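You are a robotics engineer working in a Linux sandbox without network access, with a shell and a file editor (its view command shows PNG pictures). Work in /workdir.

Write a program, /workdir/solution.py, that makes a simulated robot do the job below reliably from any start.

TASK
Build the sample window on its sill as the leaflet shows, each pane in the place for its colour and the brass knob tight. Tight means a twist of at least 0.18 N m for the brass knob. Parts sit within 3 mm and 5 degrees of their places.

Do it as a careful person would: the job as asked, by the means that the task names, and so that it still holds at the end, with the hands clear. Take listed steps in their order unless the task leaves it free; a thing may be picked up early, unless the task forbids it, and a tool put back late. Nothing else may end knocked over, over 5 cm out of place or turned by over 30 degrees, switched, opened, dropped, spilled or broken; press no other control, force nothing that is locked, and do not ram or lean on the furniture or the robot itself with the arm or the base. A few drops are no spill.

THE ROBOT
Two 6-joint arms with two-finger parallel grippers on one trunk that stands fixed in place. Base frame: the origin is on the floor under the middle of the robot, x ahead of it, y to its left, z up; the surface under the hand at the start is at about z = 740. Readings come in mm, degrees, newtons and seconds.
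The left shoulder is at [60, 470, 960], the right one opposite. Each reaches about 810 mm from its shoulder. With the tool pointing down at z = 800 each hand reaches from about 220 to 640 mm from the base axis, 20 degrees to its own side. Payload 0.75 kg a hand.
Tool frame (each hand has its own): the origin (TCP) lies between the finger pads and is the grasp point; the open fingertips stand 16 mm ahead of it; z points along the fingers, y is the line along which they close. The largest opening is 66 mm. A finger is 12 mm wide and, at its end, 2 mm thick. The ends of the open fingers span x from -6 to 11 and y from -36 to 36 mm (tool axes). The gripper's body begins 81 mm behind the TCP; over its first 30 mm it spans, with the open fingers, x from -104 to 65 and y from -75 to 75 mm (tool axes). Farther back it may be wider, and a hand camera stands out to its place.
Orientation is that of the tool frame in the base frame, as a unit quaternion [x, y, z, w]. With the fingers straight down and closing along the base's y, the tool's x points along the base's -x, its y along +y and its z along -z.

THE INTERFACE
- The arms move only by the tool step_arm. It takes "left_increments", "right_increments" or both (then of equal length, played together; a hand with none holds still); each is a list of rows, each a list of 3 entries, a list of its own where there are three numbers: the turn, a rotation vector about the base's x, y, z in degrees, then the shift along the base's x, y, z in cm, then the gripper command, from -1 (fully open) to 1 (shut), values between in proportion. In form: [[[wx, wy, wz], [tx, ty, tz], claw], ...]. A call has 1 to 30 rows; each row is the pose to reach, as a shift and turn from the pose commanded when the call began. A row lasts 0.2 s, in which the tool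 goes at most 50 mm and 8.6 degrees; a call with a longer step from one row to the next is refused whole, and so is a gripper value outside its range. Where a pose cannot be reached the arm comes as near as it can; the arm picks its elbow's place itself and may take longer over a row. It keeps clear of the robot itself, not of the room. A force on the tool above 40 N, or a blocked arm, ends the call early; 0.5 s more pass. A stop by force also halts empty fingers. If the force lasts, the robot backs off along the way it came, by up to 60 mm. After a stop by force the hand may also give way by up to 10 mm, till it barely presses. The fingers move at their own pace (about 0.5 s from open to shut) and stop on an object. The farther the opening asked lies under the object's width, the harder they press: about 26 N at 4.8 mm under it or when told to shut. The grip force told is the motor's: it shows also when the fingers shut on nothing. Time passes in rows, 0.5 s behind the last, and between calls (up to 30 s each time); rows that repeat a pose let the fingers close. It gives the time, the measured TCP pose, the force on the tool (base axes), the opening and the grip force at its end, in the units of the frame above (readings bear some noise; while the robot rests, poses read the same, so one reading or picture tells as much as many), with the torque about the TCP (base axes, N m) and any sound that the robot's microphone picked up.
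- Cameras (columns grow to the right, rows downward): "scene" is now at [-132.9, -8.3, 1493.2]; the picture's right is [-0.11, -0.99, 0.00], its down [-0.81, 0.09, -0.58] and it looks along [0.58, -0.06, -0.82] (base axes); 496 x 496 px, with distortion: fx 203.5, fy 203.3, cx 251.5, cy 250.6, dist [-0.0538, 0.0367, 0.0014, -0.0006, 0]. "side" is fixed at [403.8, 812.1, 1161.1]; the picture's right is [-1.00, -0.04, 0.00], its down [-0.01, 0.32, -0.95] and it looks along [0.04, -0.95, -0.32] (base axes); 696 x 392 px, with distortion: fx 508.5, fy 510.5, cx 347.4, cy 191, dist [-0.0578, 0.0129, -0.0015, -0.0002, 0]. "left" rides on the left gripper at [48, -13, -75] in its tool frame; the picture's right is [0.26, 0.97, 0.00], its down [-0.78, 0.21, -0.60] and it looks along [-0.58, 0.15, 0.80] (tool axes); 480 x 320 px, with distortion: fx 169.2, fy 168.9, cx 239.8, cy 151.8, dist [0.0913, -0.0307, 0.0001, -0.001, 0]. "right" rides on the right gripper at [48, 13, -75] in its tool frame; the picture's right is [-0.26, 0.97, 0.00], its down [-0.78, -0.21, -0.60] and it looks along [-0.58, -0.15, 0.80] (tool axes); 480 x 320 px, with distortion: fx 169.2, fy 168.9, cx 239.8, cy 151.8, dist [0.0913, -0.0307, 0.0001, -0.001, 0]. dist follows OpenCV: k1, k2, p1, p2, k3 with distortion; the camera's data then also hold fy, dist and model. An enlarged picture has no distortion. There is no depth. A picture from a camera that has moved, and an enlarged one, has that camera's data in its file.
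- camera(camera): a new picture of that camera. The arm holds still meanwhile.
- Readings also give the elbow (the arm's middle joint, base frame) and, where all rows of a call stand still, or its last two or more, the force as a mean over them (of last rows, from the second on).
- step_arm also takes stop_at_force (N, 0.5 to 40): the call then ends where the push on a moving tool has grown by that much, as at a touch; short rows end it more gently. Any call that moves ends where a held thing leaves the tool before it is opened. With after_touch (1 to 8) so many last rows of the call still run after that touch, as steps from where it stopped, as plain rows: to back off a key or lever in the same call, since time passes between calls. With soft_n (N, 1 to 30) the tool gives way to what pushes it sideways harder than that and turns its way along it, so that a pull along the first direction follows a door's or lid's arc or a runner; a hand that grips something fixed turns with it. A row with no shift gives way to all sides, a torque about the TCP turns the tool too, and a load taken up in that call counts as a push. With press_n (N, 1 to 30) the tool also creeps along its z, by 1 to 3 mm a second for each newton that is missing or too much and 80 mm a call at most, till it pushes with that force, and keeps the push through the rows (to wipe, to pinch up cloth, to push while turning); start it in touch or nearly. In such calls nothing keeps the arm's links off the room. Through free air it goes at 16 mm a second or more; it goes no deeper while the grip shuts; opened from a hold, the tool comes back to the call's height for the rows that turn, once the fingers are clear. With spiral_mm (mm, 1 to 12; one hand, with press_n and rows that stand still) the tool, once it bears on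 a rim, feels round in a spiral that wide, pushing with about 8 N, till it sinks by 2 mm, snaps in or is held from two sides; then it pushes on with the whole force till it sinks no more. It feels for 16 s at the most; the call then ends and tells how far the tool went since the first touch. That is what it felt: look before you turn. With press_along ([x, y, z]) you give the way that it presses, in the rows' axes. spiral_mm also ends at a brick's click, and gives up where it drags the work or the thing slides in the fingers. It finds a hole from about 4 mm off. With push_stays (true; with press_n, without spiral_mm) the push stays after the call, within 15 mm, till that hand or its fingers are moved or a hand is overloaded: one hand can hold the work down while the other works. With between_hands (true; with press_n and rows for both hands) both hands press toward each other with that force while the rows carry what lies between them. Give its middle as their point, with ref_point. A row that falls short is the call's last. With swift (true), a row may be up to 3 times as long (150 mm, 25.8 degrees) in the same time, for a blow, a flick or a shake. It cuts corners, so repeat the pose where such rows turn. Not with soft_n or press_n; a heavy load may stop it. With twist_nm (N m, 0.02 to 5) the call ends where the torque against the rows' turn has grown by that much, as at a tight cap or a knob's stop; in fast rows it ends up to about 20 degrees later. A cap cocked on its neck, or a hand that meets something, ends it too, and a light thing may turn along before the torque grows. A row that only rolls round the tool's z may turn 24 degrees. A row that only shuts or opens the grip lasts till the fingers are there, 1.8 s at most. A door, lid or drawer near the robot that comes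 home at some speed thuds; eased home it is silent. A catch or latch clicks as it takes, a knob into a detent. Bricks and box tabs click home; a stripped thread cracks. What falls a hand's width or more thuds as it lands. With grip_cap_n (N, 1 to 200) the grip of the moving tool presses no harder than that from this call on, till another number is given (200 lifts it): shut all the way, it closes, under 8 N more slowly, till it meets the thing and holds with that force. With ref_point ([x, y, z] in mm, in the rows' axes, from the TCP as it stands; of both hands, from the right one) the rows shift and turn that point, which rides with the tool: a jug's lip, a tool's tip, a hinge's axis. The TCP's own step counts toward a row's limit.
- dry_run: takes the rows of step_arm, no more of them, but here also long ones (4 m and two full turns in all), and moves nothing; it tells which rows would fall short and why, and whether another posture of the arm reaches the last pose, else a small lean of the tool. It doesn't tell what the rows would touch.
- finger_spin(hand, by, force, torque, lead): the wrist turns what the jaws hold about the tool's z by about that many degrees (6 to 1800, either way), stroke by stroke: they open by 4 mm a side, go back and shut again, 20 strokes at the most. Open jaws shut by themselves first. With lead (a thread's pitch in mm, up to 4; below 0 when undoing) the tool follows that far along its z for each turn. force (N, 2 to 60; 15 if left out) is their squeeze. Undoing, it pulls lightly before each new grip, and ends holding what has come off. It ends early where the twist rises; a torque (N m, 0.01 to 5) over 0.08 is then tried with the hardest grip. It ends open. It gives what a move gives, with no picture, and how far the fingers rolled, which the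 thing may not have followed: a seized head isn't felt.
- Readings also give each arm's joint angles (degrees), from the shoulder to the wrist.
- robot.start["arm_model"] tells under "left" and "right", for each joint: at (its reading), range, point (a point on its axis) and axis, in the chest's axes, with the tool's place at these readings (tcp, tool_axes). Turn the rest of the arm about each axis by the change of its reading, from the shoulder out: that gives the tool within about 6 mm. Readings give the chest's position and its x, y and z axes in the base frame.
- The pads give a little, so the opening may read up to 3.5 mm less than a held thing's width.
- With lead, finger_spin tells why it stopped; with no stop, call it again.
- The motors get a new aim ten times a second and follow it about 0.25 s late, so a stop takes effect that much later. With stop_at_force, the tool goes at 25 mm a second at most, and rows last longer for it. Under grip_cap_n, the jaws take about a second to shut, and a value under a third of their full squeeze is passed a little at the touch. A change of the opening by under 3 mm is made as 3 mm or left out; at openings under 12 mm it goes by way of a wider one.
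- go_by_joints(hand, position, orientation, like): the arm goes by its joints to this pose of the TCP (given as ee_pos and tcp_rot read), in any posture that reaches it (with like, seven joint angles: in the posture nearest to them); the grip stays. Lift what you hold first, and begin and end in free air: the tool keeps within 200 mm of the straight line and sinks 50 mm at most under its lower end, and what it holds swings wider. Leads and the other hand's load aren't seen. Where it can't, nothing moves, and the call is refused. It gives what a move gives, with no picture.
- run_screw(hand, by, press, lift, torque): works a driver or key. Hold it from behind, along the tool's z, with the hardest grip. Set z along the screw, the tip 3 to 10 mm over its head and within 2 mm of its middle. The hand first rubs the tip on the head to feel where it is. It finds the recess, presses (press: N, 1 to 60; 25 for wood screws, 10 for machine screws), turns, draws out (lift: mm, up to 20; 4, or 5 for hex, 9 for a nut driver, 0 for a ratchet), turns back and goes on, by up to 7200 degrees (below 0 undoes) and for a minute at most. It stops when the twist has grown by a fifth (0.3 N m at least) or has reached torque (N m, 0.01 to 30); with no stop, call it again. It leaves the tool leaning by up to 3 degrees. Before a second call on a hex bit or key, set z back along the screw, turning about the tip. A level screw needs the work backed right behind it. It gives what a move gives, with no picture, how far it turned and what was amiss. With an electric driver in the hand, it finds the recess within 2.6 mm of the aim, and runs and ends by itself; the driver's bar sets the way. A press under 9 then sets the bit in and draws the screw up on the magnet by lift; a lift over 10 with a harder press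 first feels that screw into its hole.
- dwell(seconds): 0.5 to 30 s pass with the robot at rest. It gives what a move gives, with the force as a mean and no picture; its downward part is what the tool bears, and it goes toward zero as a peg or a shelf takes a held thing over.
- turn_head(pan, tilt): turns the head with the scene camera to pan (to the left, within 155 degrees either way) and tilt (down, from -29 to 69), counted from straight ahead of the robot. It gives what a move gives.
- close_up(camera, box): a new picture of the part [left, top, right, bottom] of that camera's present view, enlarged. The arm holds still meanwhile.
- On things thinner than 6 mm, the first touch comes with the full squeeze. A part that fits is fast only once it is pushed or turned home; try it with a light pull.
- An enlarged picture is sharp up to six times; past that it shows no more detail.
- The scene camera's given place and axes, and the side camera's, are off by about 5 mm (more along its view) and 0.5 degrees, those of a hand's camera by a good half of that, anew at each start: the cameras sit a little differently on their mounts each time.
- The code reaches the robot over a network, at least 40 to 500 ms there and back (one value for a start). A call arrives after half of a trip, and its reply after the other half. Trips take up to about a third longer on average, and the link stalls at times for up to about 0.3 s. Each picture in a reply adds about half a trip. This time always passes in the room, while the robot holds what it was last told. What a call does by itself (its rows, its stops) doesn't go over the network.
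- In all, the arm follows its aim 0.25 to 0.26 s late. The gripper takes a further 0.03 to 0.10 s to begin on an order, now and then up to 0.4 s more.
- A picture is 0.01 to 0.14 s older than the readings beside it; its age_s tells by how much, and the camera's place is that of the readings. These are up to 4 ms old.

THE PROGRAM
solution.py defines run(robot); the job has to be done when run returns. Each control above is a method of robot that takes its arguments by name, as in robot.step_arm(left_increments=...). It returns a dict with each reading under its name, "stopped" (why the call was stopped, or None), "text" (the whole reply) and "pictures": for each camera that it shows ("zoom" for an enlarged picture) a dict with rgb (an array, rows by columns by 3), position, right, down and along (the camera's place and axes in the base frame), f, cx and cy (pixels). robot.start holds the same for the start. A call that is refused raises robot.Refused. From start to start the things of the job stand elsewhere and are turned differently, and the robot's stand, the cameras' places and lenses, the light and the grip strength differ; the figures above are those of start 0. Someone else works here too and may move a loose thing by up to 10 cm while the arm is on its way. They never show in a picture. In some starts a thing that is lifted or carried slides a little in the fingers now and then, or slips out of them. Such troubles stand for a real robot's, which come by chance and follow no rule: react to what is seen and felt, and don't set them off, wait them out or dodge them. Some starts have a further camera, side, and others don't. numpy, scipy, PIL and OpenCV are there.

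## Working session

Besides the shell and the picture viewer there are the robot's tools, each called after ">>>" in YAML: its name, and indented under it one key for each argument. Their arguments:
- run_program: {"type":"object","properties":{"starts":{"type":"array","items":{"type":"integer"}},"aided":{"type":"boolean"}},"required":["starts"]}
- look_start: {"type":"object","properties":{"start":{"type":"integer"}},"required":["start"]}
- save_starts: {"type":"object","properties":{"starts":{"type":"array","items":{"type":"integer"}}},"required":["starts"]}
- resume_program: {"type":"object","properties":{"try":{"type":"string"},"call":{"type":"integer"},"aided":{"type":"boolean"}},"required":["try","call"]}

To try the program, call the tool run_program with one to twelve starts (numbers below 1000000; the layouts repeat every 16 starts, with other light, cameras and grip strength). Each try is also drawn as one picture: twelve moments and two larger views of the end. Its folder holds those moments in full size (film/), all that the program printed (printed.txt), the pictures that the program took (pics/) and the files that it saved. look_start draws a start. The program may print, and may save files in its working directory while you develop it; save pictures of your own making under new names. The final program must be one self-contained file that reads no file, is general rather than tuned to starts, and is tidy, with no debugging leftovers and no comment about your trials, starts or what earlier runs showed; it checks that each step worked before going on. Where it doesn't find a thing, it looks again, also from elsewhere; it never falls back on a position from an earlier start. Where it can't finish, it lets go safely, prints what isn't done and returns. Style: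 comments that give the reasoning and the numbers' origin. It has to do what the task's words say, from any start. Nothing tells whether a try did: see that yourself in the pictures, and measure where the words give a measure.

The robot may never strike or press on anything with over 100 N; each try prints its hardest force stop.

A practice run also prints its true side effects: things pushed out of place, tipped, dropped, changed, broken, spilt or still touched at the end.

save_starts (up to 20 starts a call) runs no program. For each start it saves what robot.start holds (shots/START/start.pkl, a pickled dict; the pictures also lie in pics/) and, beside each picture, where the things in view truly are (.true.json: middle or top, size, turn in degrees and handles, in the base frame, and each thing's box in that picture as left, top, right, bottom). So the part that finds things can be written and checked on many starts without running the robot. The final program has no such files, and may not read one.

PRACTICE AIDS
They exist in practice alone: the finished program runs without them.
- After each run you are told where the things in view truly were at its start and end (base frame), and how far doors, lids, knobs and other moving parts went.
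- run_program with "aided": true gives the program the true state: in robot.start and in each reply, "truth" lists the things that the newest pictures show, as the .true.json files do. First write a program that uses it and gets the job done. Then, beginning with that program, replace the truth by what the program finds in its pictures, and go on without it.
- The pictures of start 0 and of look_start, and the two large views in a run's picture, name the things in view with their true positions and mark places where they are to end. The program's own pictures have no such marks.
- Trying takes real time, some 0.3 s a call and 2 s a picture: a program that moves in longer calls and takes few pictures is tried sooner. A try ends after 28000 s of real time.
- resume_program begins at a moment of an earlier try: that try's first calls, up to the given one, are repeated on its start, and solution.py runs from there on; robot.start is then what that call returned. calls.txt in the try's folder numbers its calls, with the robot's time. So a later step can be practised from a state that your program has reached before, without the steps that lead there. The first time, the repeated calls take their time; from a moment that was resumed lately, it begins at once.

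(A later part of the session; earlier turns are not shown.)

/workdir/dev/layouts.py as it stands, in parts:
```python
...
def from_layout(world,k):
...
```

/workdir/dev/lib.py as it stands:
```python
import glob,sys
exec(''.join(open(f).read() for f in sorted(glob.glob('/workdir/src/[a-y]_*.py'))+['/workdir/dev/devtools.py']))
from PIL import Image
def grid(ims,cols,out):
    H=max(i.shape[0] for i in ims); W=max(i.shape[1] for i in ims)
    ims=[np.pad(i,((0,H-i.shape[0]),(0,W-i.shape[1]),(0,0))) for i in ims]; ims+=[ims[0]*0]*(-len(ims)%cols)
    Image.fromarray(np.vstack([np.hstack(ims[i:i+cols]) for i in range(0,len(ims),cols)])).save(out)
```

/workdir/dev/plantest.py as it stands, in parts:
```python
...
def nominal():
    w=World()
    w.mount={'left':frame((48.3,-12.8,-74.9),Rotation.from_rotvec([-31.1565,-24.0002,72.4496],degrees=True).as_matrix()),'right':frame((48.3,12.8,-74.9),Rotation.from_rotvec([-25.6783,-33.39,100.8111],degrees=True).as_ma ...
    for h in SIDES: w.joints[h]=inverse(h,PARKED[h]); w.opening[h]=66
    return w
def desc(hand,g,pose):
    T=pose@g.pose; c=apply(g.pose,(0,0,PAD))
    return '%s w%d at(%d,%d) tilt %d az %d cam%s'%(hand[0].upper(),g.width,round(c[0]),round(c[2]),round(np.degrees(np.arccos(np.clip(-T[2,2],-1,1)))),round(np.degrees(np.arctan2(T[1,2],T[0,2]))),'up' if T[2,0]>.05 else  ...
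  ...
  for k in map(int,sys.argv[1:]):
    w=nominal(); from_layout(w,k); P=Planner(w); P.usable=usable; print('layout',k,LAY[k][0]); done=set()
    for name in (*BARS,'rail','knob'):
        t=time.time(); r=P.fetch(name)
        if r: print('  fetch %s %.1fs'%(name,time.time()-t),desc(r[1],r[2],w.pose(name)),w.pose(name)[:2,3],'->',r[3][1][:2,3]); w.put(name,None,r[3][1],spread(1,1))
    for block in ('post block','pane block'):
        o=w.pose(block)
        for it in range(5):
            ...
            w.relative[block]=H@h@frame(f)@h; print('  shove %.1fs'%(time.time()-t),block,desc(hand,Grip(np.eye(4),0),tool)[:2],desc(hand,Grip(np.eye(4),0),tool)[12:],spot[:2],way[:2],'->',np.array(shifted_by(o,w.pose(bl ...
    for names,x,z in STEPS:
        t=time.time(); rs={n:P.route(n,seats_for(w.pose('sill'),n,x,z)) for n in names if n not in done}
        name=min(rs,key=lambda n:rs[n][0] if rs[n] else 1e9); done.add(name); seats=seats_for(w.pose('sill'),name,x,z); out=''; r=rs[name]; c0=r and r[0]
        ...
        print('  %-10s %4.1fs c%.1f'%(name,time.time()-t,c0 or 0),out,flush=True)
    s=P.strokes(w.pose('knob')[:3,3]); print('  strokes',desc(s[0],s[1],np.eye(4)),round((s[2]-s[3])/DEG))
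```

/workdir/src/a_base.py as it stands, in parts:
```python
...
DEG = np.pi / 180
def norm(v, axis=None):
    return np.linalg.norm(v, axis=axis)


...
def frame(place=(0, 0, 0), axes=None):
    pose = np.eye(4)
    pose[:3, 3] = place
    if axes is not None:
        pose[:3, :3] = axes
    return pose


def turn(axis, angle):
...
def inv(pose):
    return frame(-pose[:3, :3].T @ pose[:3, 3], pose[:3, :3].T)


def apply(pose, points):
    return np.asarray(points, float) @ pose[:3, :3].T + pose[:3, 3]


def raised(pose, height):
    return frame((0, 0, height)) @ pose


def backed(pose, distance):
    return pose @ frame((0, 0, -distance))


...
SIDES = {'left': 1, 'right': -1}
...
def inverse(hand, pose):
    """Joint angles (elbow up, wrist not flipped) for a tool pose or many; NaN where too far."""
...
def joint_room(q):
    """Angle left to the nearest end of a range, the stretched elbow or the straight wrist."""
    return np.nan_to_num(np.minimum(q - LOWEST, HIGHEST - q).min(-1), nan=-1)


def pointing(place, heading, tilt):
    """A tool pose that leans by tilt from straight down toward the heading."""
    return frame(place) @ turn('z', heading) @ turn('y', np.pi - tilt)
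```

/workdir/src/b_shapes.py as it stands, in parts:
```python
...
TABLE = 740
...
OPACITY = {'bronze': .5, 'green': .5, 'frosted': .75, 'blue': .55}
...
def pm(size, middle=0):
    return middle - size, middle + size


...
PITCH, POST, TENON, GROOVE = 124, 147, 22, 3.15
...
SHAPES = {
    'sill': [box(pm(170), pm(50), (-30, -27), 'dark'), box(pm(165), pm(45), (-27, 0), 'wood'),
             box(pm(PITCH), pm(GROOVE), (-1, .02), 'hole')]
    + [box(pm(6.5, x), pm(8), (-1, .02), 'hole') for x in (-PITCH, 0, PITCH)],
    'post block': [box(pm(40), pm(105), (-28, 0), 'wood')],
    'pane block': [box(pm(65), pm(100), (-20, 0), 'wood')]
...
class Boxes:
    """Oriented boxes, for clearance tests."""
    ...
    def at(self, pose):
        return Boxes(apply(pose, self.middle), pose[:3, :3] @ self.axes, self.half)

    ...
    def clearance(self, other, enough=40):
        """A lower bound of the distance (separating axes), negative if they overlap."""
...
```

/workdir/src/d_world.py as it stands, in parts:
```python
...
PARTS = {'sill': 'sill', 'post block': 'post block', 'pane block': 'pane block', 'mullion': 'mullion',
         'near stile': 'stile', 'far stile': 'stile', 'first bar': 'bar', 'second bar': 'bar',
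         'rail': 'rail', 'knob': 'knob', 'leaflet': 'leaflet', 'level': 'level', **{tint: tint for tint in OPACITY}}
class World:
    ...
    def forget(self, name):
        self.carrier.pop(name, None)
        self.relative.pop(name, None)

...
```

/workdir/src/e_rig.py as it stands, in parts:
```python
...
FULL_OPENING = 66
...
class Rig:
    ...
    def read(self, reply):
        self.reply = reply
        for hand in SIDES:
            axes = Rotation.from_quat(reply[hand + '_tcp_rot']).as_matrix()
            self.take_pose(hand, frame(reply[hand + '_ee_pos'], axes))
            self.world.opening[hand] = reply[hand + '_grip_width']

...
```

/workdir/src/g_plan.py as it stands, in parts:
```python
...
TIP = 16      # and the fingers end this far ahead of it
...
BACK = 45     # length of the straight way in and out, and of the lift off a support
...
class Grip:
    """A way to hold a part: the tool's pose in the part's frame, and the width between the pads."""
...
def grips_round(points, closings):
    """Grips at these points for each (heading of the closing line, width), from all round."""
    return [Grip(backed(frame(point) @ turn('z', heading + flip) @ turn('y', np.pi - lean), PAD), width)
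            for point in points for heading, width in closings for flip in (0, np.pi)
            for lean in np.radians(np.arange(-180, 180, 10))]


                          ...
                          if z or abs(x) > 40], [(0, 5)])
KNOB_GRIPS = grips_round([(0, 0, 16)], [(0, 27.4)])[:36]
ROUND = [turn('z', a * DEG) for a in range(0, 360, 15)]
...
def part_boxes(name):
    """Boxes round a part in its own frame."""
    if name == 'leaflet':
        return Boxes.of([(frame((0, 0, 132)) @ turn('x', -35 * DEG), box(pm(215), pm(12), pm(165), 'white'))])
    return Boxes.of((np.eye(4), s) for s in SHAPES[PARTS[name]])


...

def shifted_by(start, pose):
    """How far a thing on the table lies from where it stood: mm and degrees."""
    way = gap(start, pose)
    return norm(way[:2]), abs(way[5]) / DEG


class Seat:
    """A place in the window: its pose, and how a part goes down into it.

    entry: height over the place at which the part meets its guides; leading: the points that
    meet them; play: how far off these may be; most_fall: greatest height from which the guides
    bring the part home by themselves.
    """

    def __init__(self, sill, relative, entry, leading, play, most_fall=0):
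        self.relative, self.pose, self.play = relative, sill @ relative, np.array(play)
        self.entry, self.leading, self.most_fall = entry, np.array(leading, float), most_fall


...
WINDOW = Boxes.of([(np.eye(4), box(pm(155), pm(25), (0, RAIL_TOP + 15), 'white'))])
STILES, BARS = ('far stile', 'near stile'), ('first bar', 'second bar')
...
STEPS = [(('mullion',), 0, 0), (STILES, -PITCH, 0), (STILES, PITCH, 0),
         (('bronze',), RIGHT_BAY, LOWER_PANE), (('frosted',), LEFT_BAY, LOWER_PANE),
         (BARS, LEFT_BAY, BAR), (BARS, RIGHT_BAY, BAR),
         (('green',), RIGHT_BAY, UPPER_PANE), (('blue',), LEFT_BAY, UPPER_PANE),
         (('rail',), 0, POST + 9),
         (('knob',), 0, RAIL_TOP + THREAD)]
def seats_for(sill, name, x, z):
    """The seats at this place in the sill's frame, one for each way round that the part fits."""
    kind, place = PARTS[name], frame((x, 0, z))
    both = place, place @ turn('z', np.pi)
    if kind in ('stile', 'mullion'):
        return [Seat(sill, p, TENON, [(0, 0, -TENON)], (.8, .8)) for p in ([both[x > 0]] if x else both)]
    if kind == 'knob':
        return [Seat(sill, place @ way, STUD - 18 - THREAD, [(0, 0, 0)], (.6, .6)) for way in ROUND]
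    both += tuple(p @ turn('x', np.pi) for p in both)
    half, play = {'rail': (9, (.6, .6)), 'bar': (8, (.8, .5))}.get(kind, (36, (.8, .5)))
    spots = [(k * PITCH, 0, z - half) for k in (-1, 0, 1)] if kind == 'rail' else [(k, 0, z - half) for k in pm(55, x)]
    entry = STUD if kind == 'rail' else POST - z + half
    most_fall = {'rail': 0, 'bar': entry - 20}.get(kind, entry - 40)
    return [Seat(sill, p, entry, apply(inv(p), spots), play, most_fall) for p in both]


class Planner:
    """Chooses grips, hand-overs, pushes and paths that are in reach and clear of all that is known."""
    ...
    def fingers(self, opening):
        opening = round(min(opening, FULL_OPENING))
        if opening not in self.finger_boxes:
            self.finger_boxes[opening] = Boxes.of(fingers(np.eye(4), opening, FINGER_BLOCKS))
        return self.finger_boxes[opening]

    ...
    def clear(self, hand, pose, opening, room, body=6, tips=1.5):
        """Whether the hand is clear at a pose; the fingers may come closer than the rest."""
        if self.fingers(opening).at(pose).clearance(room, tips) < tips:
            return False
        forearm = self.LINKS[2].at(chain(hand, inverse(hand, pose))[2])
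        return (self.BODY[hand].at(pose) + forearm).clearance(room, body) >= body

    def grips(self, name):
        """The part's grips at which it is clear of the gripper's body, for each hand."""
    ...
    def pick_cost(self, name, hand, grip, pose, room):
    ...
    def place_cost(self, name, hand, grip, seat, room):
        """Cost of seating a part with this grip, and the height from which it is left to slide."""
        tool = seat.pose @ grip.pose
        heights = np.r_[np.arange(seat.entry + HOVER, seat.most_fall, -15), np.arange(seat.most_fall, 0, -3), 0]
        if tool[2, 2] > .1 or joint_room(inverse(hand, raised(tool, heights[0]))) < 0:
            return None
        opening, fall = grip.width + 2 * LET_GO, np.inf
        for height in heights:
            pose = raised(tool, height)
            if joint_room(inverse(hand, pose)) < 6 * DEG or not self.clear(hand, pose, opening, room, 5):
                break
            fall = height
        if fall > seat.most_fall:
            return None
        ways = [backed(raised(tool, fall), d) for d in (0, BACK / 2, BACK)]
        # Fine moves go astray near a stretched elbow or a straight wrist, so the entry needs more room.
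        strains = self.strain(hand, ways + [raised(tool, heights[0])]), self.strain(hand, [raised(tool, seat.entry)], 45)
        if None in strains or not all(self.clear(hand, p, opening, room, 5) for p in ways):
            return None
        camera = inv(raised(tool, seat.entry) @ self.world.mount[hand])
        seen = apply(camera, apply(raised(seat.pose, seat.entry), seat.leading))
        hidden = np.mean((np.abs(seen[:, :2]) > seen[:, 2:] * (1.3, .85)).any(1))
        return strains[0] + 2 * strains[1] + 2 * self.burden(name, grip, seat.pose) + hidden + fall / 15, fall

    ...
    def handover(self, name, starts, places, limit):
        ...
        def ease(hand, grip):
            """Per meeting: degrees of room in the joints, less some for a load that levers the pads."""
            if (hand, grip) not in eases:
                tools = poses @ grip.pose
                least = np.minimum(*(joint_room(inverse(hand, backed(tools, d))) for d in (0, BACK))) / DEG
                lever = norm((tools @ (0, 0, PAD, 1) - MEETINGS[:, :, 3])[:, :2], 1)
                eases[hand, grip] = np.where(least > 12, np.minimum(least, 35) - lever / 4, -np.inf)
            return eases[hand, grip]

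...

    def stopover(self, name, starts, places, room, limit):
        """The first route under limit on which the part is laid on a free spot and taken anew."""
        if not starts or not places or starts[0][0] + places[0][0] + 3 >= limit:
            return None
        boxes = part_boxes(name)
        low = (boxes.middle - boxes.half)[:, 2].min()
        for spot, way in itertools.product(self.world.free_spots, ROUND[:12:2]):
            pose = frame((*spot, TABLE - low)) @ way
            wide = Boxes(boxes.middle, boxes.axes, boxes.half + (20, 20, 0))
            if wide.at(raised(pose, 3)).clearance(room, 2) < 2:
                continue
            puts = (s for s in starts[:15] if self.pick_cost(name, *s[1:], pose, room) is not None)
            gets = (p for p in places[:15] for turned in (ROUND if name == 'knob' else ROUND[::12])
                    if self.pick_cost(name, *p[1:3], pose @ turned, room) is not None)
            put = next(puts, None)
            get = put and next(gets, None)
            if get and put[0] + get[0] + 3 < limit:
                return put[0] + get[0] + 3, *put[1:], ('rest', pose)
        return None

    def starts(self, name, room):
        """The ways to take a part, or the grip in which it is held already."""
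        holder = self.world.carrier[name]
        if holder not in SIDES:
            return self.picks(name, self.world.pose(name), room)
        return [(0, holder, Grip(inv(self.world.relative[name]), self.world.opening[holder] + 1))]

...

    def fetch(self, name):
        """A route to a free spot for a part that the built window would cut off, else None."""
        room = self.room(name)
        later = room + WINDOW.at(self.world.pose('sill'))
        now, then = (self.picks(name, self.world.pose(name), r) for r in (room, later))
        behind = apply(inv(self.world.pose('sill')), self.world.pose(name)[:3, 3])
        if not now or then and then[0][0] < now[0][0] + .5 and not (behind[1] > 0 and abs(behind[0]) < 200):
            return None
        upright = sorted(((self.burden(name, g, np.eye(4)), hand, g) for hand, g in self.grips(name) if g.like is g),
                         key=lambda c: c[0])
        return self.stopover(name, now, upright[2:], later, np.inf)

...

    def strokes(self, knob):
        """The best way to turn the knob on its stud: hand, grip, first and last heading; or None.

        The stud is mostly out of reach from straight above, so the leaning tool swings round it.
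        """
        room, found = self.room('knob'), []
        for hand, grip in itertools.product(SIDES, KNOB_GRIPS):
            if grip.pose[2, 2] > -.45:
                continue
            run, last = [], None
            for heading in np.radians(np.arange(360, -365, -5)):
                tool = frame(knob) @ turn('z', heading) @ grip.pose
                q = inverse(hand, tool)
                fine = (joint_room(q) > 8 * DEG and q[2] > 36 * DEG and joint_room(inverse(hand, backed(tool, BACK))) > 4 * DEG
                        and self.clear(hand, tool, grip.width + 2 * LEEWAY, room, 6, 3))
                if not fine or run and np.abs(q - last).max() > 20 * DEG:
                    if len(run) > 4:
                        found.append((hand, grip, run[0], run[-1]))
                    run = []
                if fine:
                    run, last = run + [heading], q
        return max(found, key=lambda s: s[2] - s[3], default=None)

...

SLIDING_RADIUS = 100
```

```bash
cd /workdir && python3 - <<'E'
s=open('src/g_plan.py').read()
i=s.index("    def stopover("); j=s.index("    def starts(")
s=s[:i]+'''    def stopover(self, name, starts, places, room, limit):
        """The cheapest route under limit on which the part is laid on a free spot and taken anew."""
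        boxes, best, tried = part_boxes(name), None, 0
        wide, low = Boxes(boxes.middle, boxes.axes, boxes.half + (20, 20, 0)), (boxes.middle - boxes.half)[:, 2].min()
        for spot, way in itertools.product(self.world.free_spots, ROUND[::2]):
            if not starts or not places or starts[0][0] + places[0][0] + 3 >= limit or best and tried > 150:
                break
            pose = frame((*spot, TABLE - low)) @ way
            if wide.at(raised(pose, 3)).clearance(room, 2) < 2:
                continue
            tried += 1
            puts = ((cost + more, hand, g) for cost, hand, g in starts[:15]
                    if (more := self.pick_cost(name, hand, g, pose, room)) is not None)
            gets = (cost + more for cost, hand, g, _, _ in places[:15] for spun in ROUND[::2 if name == 'knob' else 24]
                    if (more := self.pick_cost(name, hand, g, pose @ spun, room)) is not None)
            put = next(puts, None)
            cost = put[0] + next(gets, np.inf) + 3 if put else np.inf
            if cost < limit:
                limit, best = cost, (cost, *put[1:], ('rest', pose))
        return best

'''+s[j:]
i=s.index("    def fetch("); j=s.index("    def strokes(")
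s=s[:i]+'''    def fetch(self, name, seats):
        """A route to a free spot for a part that the built window would hide or cut off, else None."""
        room, sill = self.room(name), self.world.pose('sill')
        later = room + WINDOW.at(sill)
        along, behind, _ = apply(inv(sill), self.world.pose(name)[:3, 3])
        if not (behind > 0 and abs(along) < 200) and self.picks(name, self.world.pose(name), later):
            return None
        places = self.places(name, seats, [(hand, g) for hand, g in self.grips(name) if g.like is g])
        return self.stopover(name, self.starts(name, room), places, later, np.inf)

    def pull(self, block):
        """How to draw a block nearer if a part in it is out of reach: handle, hand, grip and shift.

        The handle is its nearest part; pulled by that, the block follows like a trailer.
        """
        world, here = self.world, self.world.pose(block)
        load = sorted((n for n, carrier in world.carrier.items() if carrier == block), key=lambda n: world.relative[n][1, 3])
        bare, rest = self.room(*PARTS), self.room(block, *load)

        def easy(shift, most):
            picks = (self.picks(name, frame(shift) @ world.pose(name), bare) for name in load[::-1])
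            return all(p and p[0][0] < most for p in picks)

        if len(load) < 2 or easy(np.zeros(3), 2.5):
            return None
        boxes = sum((part_boxes(n).at(world.relative[n]) for n in load), part_boxes(block))
        handles = self.picks(load[0], world.pose(load[0]), self.room(load[0]))
        for length, angle in itertools.product(range(20, 130, 10), (0, -15, 15, -30, 30)):
            shift = (here @ turn('z', angle * DEG))[:3, 1] * -length
            if all(boxes.at(raised(frame(k * shift) @ here, 9)).clearance(rest, 8) >= 8 for k in (.5, 1)) and easy(shift, 1.2):
                for _, hand, grip in handles:
                    if self.pick_cost(load[0], hand, grip, frame(shift) @ world.pose(load[0]), rest) is not None:
                        return load[0], hand, grip, shift
        return None

    def push(self, block, shift):
        """Hand and tool pose at which both open fingertips touch the side that faces away from shift."""
        here, half, room = self.world.pose(block), SHAPES[block][0].half, self.room(block)
        inward = max((here[:3, k] * sign for k in (0, 1) for sign in (1, -1)), key=lambda way: way @ shift)
        tip = (here[:3, 3] - inward * (np.abs(inward @ here[:3, :3]) @ half + 3)) * (1, 1, 0) + (0, 0, TABLE + 11)
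        options = []
        for hand, tilt, roll in itertools.product(SIDES, (25, 35, 45, 55), (0, np.pi)):
            tool = backed(pointing(tip, np.arctan2(inward[1], inward[0]), tilt * DEG) @ turn('z', roll), TIP)
            ways = [backed(tool, BACK), tool, frame(shift) @ tool, backed(frame(shift) @ tool, BACK)]
            strain = self.strain(hand, ways)
            if strain is not None and all(self.clear(hand, p, FULL_OPENING, room) for p in ways):
                options.append((strain + tilt / 100, hand, tool))
        return min(options, key=lambda o: o[0])[1:] if options else None

'''+s[j:]
s=s.replace("\n\nSLIDING_RADIUS = 100\n","")
i=s.index("def shifted_by"); j=s.index("class Seat")
s=s[:i]+s[j:]
s=s.replace("""    both += tuple(p @ turn('x', np.pi) for p in both)
""","")
s=s.replace("""    spots = [(k * PITCH, 0, z - half) for k in (-1, 0, 1)] if kind == 'rail' else [(k, 0, z - half) for k in pm(55, x)]
""","""    leading = [(k, 0, -half) for k in ((-PITCH, 0, PITCH) if kind == 'rail' else pm(55))]
""").replace("entry, apply(inv(p), spots), play, most_fall) for p in both]","entry, leading, play, most_fall) for p in both]")
s=s.replace("np.minimum(least, 35) - lever / 4, -np.inf)","np.minimum(least, 35) - lever / 4 + 5 * (poses[:, 2, 2] - 1), -np.inf)")
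s=s.replace("less some for a load that levers the pads.","less some for a tilted or levering load.")
open('src/g_plan.py','w').write(s)
s=open('dev/plantest.py').read()
s=s.replace("r=P.fetch(name)","r=P.fetch(name,[s for ns,x,z in STEPS if name in ns for s in seats_for(w.pose('sill'),name,x,z)])")
i=s.index("        o=w.pose(block)"); j=s.index("    for names,x,z in STEPS:\n")
s=s[:i]+'''        t=time.time(); r=P.pull(block)
        if r:
            print('  pull %.1fs'%(time.time()-t),block,r[0],desc(r[1],r[2],w.pose(r[0])),r[3],round(norm(r[3]))); w.relative[block]=frame(r[3])@w.pose(block); back=(block,-r[3])
'''+s[j:]
s=s.replace("done=set()\n","done=set(); back=None\n")
s=s.replace("    s=P.strokes","    if back: r=P.push(*back); print('  push back',r and desc(r[0],Grip(np.eye(4),0),r[1]))\n    s=P.strokes")
open('dev/plantest.py','w').write(s)
E
cat > /tmp/k7.py <<'E'
exec(open('/workdir/dev/plantest.py').read().split("if __name__")[0])
w=nominal(); from_layout(w,7); P=Planner(w)
for without in ((),('mullion','near stile','far stile'),('sill',),tuple(PARTS)):
    p=P.picks('knob',w.pose('knob'),P.room('knob',*without)); print(without,len(p),[(round(c,1),desc(h,g,w.pose('knob'))) for c,h,g in p[:6]])
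E
python3 /tmp/k7.py
export OMP_NUM_THREADS=1 OPENBLAS_NUM_THREADS=1; (timeout 550 python3 dev/plantest.py 8 15 > /tmp/p1.txt 2>&1 &  timeout 550 python3 dev/plantest.py 12 11 > /tmp/p2.txt 2>&1; wait); cat /tmp/p1.txt /tmp/p2.txt
```

```text
() 0 []
('mullion', 'near stile', 'far stile') 0 []
('sill',) 9 [(np.float64(1.1), 'R w27 at(0,16) tilt 40 az 45 camdn'), (np.float64(1.2), 'R w27 at(0,16) tilt 40 az 30 camup'), (np.float64(1.2), 'R w27 at(0,16) tilt 40 az 30 camdn'), (np.float64(1.3), 'R w27 at(0,16) tilt 50 az 60 camdn'), (np.float64(1.3), 'R w27 at(0,16) tilt 40 az 60 camup'), (np.float64(1.3), 'R w27 at(0,16) tilt 40 az 60 camdn')]
('sill', 'post block', 'pane block', 'mullion', 'near stile', 'far stile', 'first bar', 'second bar', 'rail', 'knob', 'leaflet', 'level', 'bronze', 'green', 'frosted', 'blue') 16 [(np.float64(1.0), 'L w27 at(0,16) tilt 40 az -45 camdn'), (np.float64(1.1), 'L w27 at(0,16) tilt 40 az -30 camdn'), (np.float64(1.1), 'L w27 at(0,16) tilt 40 az -30 camup'), (np.float64(1.1), 'R w27 at(0,16) tilt 40 az 45 camdn'), (np.float64(1.2), 'L w27 at(0,16) tilt 40 az -60 camdn'), (np.float64(1.2), 'L w27 at(0,16) tilt 40 az -60 camup')]
layout 8 (575, -60)
  fetch knob 2.2s R w27 at(0,16) tilt 30 az 30 camdn [ 677. -183.] -> [ 390. -220.]
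  pull 3.9s pane block bronze R w5 at(0,28) tilt 0 az -97 cam [-19.85   2.44  -0.  ] 20
  mullion     3.2s c4.5  pick L w26 at(0,132) tilt 30 az -14 camup | pass(up 1.0) | seat R w26 at(0,60) tilt 50 az 0 camup fall 0 q3 63 q5 44
  far stile   2.4s c2.3  pick L w26 at(0,85) tilt 30 az -14 camdn | seat L w26 at(0,85) tilt 30 az 0 camdn fall 0 q3 40 q5 64
  near stile  2.4s c3.3  pick L w26 at(0,35) tilt 60 az -14 camup | pass(up 0.9) | seat R w26 at(0,132) tilt 20 az 0 camdn fall 0 q3 60 q5 65
  bronze      1.5s c7.4  pick R w5 at(0,28) tilt 40 az 83 camup | seat R w5 at(0,28) tilt 40 az 90 camup fall 75 q3 40 q5 78
  frosted     1.1s c13.5  pick R w5 at(0,28) tilt 70 az 83 camdn | seat R w5 at(0,28) tilt 70 az 90 camdn fall 102 q3 35 q5 62
  second bar  4.5s c7.8  pick R w20 at(17,4) tilt 10 az 78 camup | pass(up 0.4) | seat L w20 at(-34,4) tilt 60 az -90 camup fall 0 q3 45 q5 62
  first bar   2.2s c5.0  pick R w20 at(-17,4) tilt 40 az 87 camup | seat R w20 at(-17,4) tilt 40 az 90 camup fall 32 q3 52 q5 70
  green       1.4s c2.4  pick R w5 at(0,28) tilt 40 az 83 camup | seat R w5 at(0,28) tilt 40 az 90 camup fall 0 q3 40 q5 78
  blue        1.3s c9.4  pick R w5 at(21,28) tilt 20 az 83 camdn | pass(up 1.0) | seat L w5 at(-21,28) tilt 70 az -90 camup fall 24 q3 44 q5 62
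  rail        2.4s c6.9  pick R w28 at(40,4) tilt 40 az 86 camdn | seat R w28 at(40,4) tilt 40 az 90 camdn fall 0 q3 38 q5 75
  knob        1.6s c1.4  pick R w27 at(0,16) tilt 40 az 90 camdn | seat R w27 at(0,16) tilt 40 az 45 camdn fall 0 q3 60 q5 42
  push back R w0 at(0,8) tilt 45 az -7 camdn
  strokes R w27 at(0,16) tilt 50 az 0 camdn 100
layout 15 (575, -10)
  pull 5.1s pane block bronze R w5 at(0,28) tilt 0 az -80 cam [-68.94 -12.16  -0.  ] 70
  mullion     2.3s c6.0  pick L w26 at(0,132) tilt 30 az 16 camup | pass(up 1.0) | seat R w26 at(0,60) tilt 50 az 0 camup fall 0 q3 43 q5 52
  far stile   2.5s c1.2  pick L w26 at(0,85) tilt 30 az 16 camdn | seat L w26 at(0,85) tilt 30 az 0 camdn fall 0 q3 59 q5 54
  near stile  2.2s c3.8  pick L w26 at(0,35) tilt 60 az 16 camup | pass(up 0.9) | seat R w26 at(0,132) tilt 20 az 0 camup fall 0 q3 45 q5 72
  bronze      1.5s c9.0  pick R w5 at(0,28) tilt 50 az 100 camup | seat R w5 at(0,28) tilt 50 az 90 camup fall 87 q3 38 q5 72
  frosted     1.9s c11.8  pick R w5 at(21,28) tilt 20 az 100 camup | pass(up 1.0) | seat L w5 at(-21,28) tilt 50 az -90 camup fall 90 q3 39 q5 72
  first bar   3.7s c6.9  pick L w20 at(34,4) tilt 40 az 57 camup | seat L w20 at(34,4) tilt 40 az -90 camup fall 17 q3 40 q5 72
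  second bar  1.9s c5.3  pick R w20 at(-17,4) tilt 40 az -72 camup | seat R w20 at(-17,4) tilt 40 az 90 camup fall 32 q3 40 q5 71
  green       1.4s c3.6  pick R w5 at(0,28) tilt 50 az 100 camup | seat R w5 at(0,28) tilt 50 az 90 camup fall 6 q3 38 q5 72
  blue        1.6s c7.1  pick R w5 at(21,28) tilt 20 az 100 camup | pass(up 1.0) | seat L w5 at(-21,28) tilt 50 az -90 camup fall 9 q3 39 q5 72
  rail        4.0s c10.8  pick L w28 at(40,4) tilt 40 az -89 camup | pass(up 1.0) | seat R w28 at(-40,-4) tilt 50 az 90 camup fall 0 q3 36 q5 69
  knob        1.6s c1.9  pick R w27 at(0,16) tilt 40 az 0 camdn | seat R w27 at(0,16) tilt 40 az 45 camdn fall 0 q3 44 q5 49
  push back None
  strokes R w27 at(0,16) tilt 50 az 0 camdn 75
layout 12 (575, 40)
  pull 4.6s pane block bronze R w5 at(0,28) tilt 0 az -57 cam [-33.55 -21.79  -0.  ] 40
  mullion     1.3s c2.8  pick L w26 at(0,132) tilt 40 az -22 camup | seat L w26 at(0,132) tilt 40 az 0 camup fall 0 q3 39 q5 63
  far stile   2.3s c1.2  pick L w26 at(0,85) tilt 30 az -22 camdn | seat L w26 at(0,85) tilt 30 az 0 camdn fall 0 q3 72 q5 47
  near stile  2.0s c4.8  pick L w26 at(0,110) tilt 0 az -22 cam | pass(up 0.9) | seat R w26 at(0,35) tilt 60 az 0 camup fall 0 q3 75 q5 41
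  bronze      1.4s c11.3  pick R w5 at(-21,28) tilt 60 az -57 camup | seat R w5 at(-21,28) tilt 60 az 90 camup fall 96 q3 41 q5 66
  frosted     2.4s c10.9  pick R w5 at(-21,28) tilt 20 az -57 camup | pass(up 1.0) | seat L w5 at(21,28) tilt 50 az -90 camup fall 90 q3 51 q5 71
  second bar  6.4s c6.6  pick R w20 at(17,4) tilt 10 az -156 camup | pass(up 0.4) | seat L w20 at(-34,4) tilt 60 az -90 camup fall 0 q3 64 q5 66
  first bar   2.6s c7.7  pick L w20 at(17,4) tilt 20 az -37 camup | pass(up 0.6) | seat R w20 at(-34,4) tilt 60 az 90 camdn fall 0 q3 50 q5 62
  green       1.3s c5.9  pick R w5 at(-21,28) tilt 60 az -57 camup | seat R w5 at(-21,28) tilt 60 az 90 camup fall 15 q3 41 q5 66
  blue        1.8s c7.3  pick R w5 at(-21,28) tilt 20 az -57 camdn | pass(up 1.0) | seat L w5 at(21,28) tilt 60 az -90 camup fall 15 q3 58 q5 69
  rail        5.0s c9.5  pick R w28 at(40,4) tilt 40 az 88 camdn | pass(up 1.0) | seat L w28 at(-40,4) tilt 50 az -90 camup fall 0 q3 44 q5 69
  knob        1.9s c1.5  pick L w27 at(0,16) tilt 40 az -90 camdn | seat L w27 at(0,16) tilt 40 az -45 camdn fall 0 q3 55 q5 44
  push back R w0 at(0,8) tilt 45 az 33 camdn
  strokes L w27 at(0,16) tilt 50 az 0 camdn 90
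layout 11 (525, 90)
  fetch knob 2.4s L w27 at(0,16) tilt 20 az -15 camdn [636. 255.] -> [330.  20.]
  pull 4.4s pane block bronze R w5 at(0,28) tilt 0 az -80 cam [-59.09 -10.42  -0.  ] 60
  mullion     2.3s c0.8  pick L w26 at(0,132) tilt 20 az -3 camdn | seat L w26 at(0,132) tilt 20 az 0 camdn fall 0 q3 50 q5 72
  far stile   3.4s c0.1  pick L w26 at(0,132) tilt 10 az -3 camdn | seat L w26 at(0,132) tilt 10 az 0 camdn fall 0 q3 70 q5 70
  near stile  2.6s c3.9  pick L w26 at(0,60) tilt 50 az 177 camup | pass(up 1.0) | seat R w26 at(0,132) tilt 40 az 0 camup fall 0 q3 55 q5 59
  bronze      2.0s c9.7  pick R w5 at(0,28) tilt 60 az 100 camup | seat R w5 at(0,28) tilt 60 az 90 camup fall 93 q3 46 q5 57
  frosted     3.9s c7.8  pick R w5 at(42,28) tilt 50 az 100 camup | pass(up 0.9) | seat L w5 at(0,28) tilt 20 az -90 camup fall 48 q3 51 q5 82
  first bar   7.7s c1.1  pick L w20 at(0,4) tilt 10 az 114 camup | seat L w20 at(0,4) tilt 10 az -90 camup fall 8 q3 50 q5 82
  second bar  5.1s c7.9  pick R w20 at(-17,4) tilt 30 az 0 camup | pass(up 0.7) | seat L w20 at(34,4) tilt 40 az -90 camdn fall 35 q3 58 q5 62
  green       1.7s c4.3  pick R w5 at(0,28) tilt 60 az 100 camup | seat R w5 at(0,28) tilt 60 az 90 camup fall 12 q3 46 q5 57
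  blue        3.2s c4.6  pick R w5 at(21,28) tilt 40 az 100 camdn | pass(up 1.0) | seat L w5 at(-21,28) tilt 30 az -90 camup fall 0 q3 64 q5 74
  rail        3.5s c1.3  pick L w28 at(0,4) tilt 30 az -98 camdn | seat L w28 at(0,4) tilt 30 az -90 camdn fall 0 q3 50 q5 73
  knob        2.2s c0.5  pick L w27 at(0,16) tilt 20 az 0 camdn | seat L w27 at(0,16) tilt 20 az -45 camdn fall 0 q3 53 q5 69
  push back R w0 at(0,8) tilt 45 az 10 camdn
  strokes L w27 at(0,16) tilt 40 az 0 camdn 140
```

```bash
cd /workdir && python3 - <<'E'
s=open('src/g_plan.py').read()
s=s.replace("KNOB_GRIPS = grips_round([(0, 0, 16)], [(0, 27.4)])[:36]","KNOB_GRIPS = [g for z in (16, 20) for g in grips_round([(0, 0, z)], [(0, 27.4)])[:36]]")
s=s.replace("for hand, grip in itertools.product(SIDES, KNOB_GRIPS):","for hand, grip in itertools.product(SIDES, KNOB_GRIPS[:36]):")
s=s.replace("""            if joint_room(inverse(hand, pose)) < 6 * DEG or not self.clear(hand, pose, opening, room, 5):
""","""            if (joint_room(inverse(hand, pose)) < 6 * DEG or not self.clear(hand, pose, opening, room, 5)
                    or self.fingers(grip.width - 1).at(pose).clearance(room) < 2.5):
""")
open('src/g_plan.py','w').write(s)
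E
python3 /tmp/k7.py
cat > /tmp/k8.py <<'E'
exec(open('/workdir/dev/plantest.py').read().split("if __name__")[0])
w=nominal(); from_layout(w,15); P=Planner(w)
for n in list(OPACITY)+list(BARS)+['knob','rail']: w.forget(n)
block='pane block'; shift=np.array([69,12,0.]); w.relative[block]=frame(-shift)@w.pose(block)
here, half, room = w.pose(block), SHAPES[block][0].half, P.room(block)
inward = max((here[:3, k] * sign for k in (0, 1) for sign in (1, -1)), key=lambda way: way @ shift)
tip = (here[:3, 3] - inward * (np.abs(inward @ here[:3, :3]) @ half + 3)) * (1, 1, 0) + (0, 0, TABLE + 11)
for tilt in (15,25,35,45,55):
  for roll in (0,np.pi):
    tool = backed(pointing(tip, np.arctan2(inward[1], inward[0]), tilt * DEG) @ turn('z', roll), TIP)
    ways = [backed(tool, BACK), tool, frame(shift) @ tool, backed(frame(shift) @ tool, BACK)]
    print(tilt,roll,inverse('right',np.array(ways))[[1,2]]/DEG,[P.clear('right', p, FULL_OPENING, room) for p in ways])
E
python3 /tmp/k8.py
```

```text
() 0 []
('mullion', 'near stile', 'far stile') 0 []
('sill',) 20 [(np.float64(1.1), 'R w27 at(0,20) tilt 40 az 45 camdn'), (np.float64(1.1), 'R w27 at(0,16) tilt 40 az 45 camdn'), (np.float64(1.2), 'R w27 at(0,20) tilt 40 az 30 camdn'), (np.float64(1.2), 'R w27 at(0,20) tilt 40 az 30 camup'), (np.float64(1.2), 'R w27 at(0,16) tilt 40 az 30 camup'), (np.float64(1.2), 'R w27 at(0,16) tilt 40 az 30 camdn')]
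('sill', 'post block', 'pane block', 'mullion', 'near stile', 'far stile', 'first bar', 'second bar', 'rail', 'knob', 'leaflet', 'level', 'bronze', 'green', 'frosted', 'blue') 35 [(np.float64(1.0), 'L w27 at(0,20) tilt 40 az -45 camdn'), (np.float64(1.0), 'L w27 at(0,16) tilt 40 az -45 camdn'), (np.float64(1.1), 'L w27 at(0,20) tilt 40 az -30 camup'), (np.float64(1.1), 'L w27 at(0,20) tilt 40 az -30 camdn'), (np.float64(1.1), 'R w27 at(0,20) tilt 40 az 45 camdn'), (np.float64(1.1), 'L w27 at(0,16) tilt 40 az -30 camdn')]
15 0 [[ 17.51  25.74 119.    -5.55  20.47  12.45]
 [ 16.25  34.17 101.71  -3.31  29.25   8.93]] [True, True, True, True]
15 3.141592653589793 [[  17.51   25.74  119.     -5.55   20.47 -167.55]
 [  16.25   34.17  101.71   -3.31   29.25 -171.07]] [True, True, True, True]
25 0 [[ 18.33  24.19 126.94 -40.61   5.4   48.04]
 [ 16.82  31.68 110.66 -12.76  13.13  18.62]] [True, True, True, True]
25 3.141592653589793 [[  18.33   24.19  126.94  -40.61    5.4  -131.96]
 [  16.82   31.68  110.66  -12.76   13.13 -161.38]] [True, True, True, True]
35 0 [[  19.26   24.91  133.67 -157.95   14.23  166.17]
 [  17.44   31.18  118.17 -134.03    5.93  140.28]] [True, True, True, True]
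35 3.141592653589793 [[  19.26   24.91  133.67 -157.95   14.23  -13.83]
 [  17.44   31.18  118.17 -134.03    5.93  -39.72]] [True, True, True, True]
45 0 [[  20.27   28.28  138.82 -166.38   32.37  175.74]
 [  18.08   32.91  124.   -164.83   22.32  171.65]] [True, True, True, True]
45 3.141592653589793 [[  20.27   28.28  138.82 -166.38   32.37   -4.26]
 [  18.08   32.91  124.   -164.83   22.32   -8.35]] [True, np.False_, np.False_, True]
55 0 [[  21.31   34.34  141.95 -168.13   51.37  179.07]
 [  18.72   36.9   127.83 -168.86   39.95  176.44]] [True, np.False_, np.False_, True]
55 3.141592653589793 [[  21.31   34.34  141.95 -168.13   51.37   -0.93]
 [  18.72   36.9   127.83 -168.86   39.95   -3.56]] [np.False_, np.False_, np.False_, np.False_]
```

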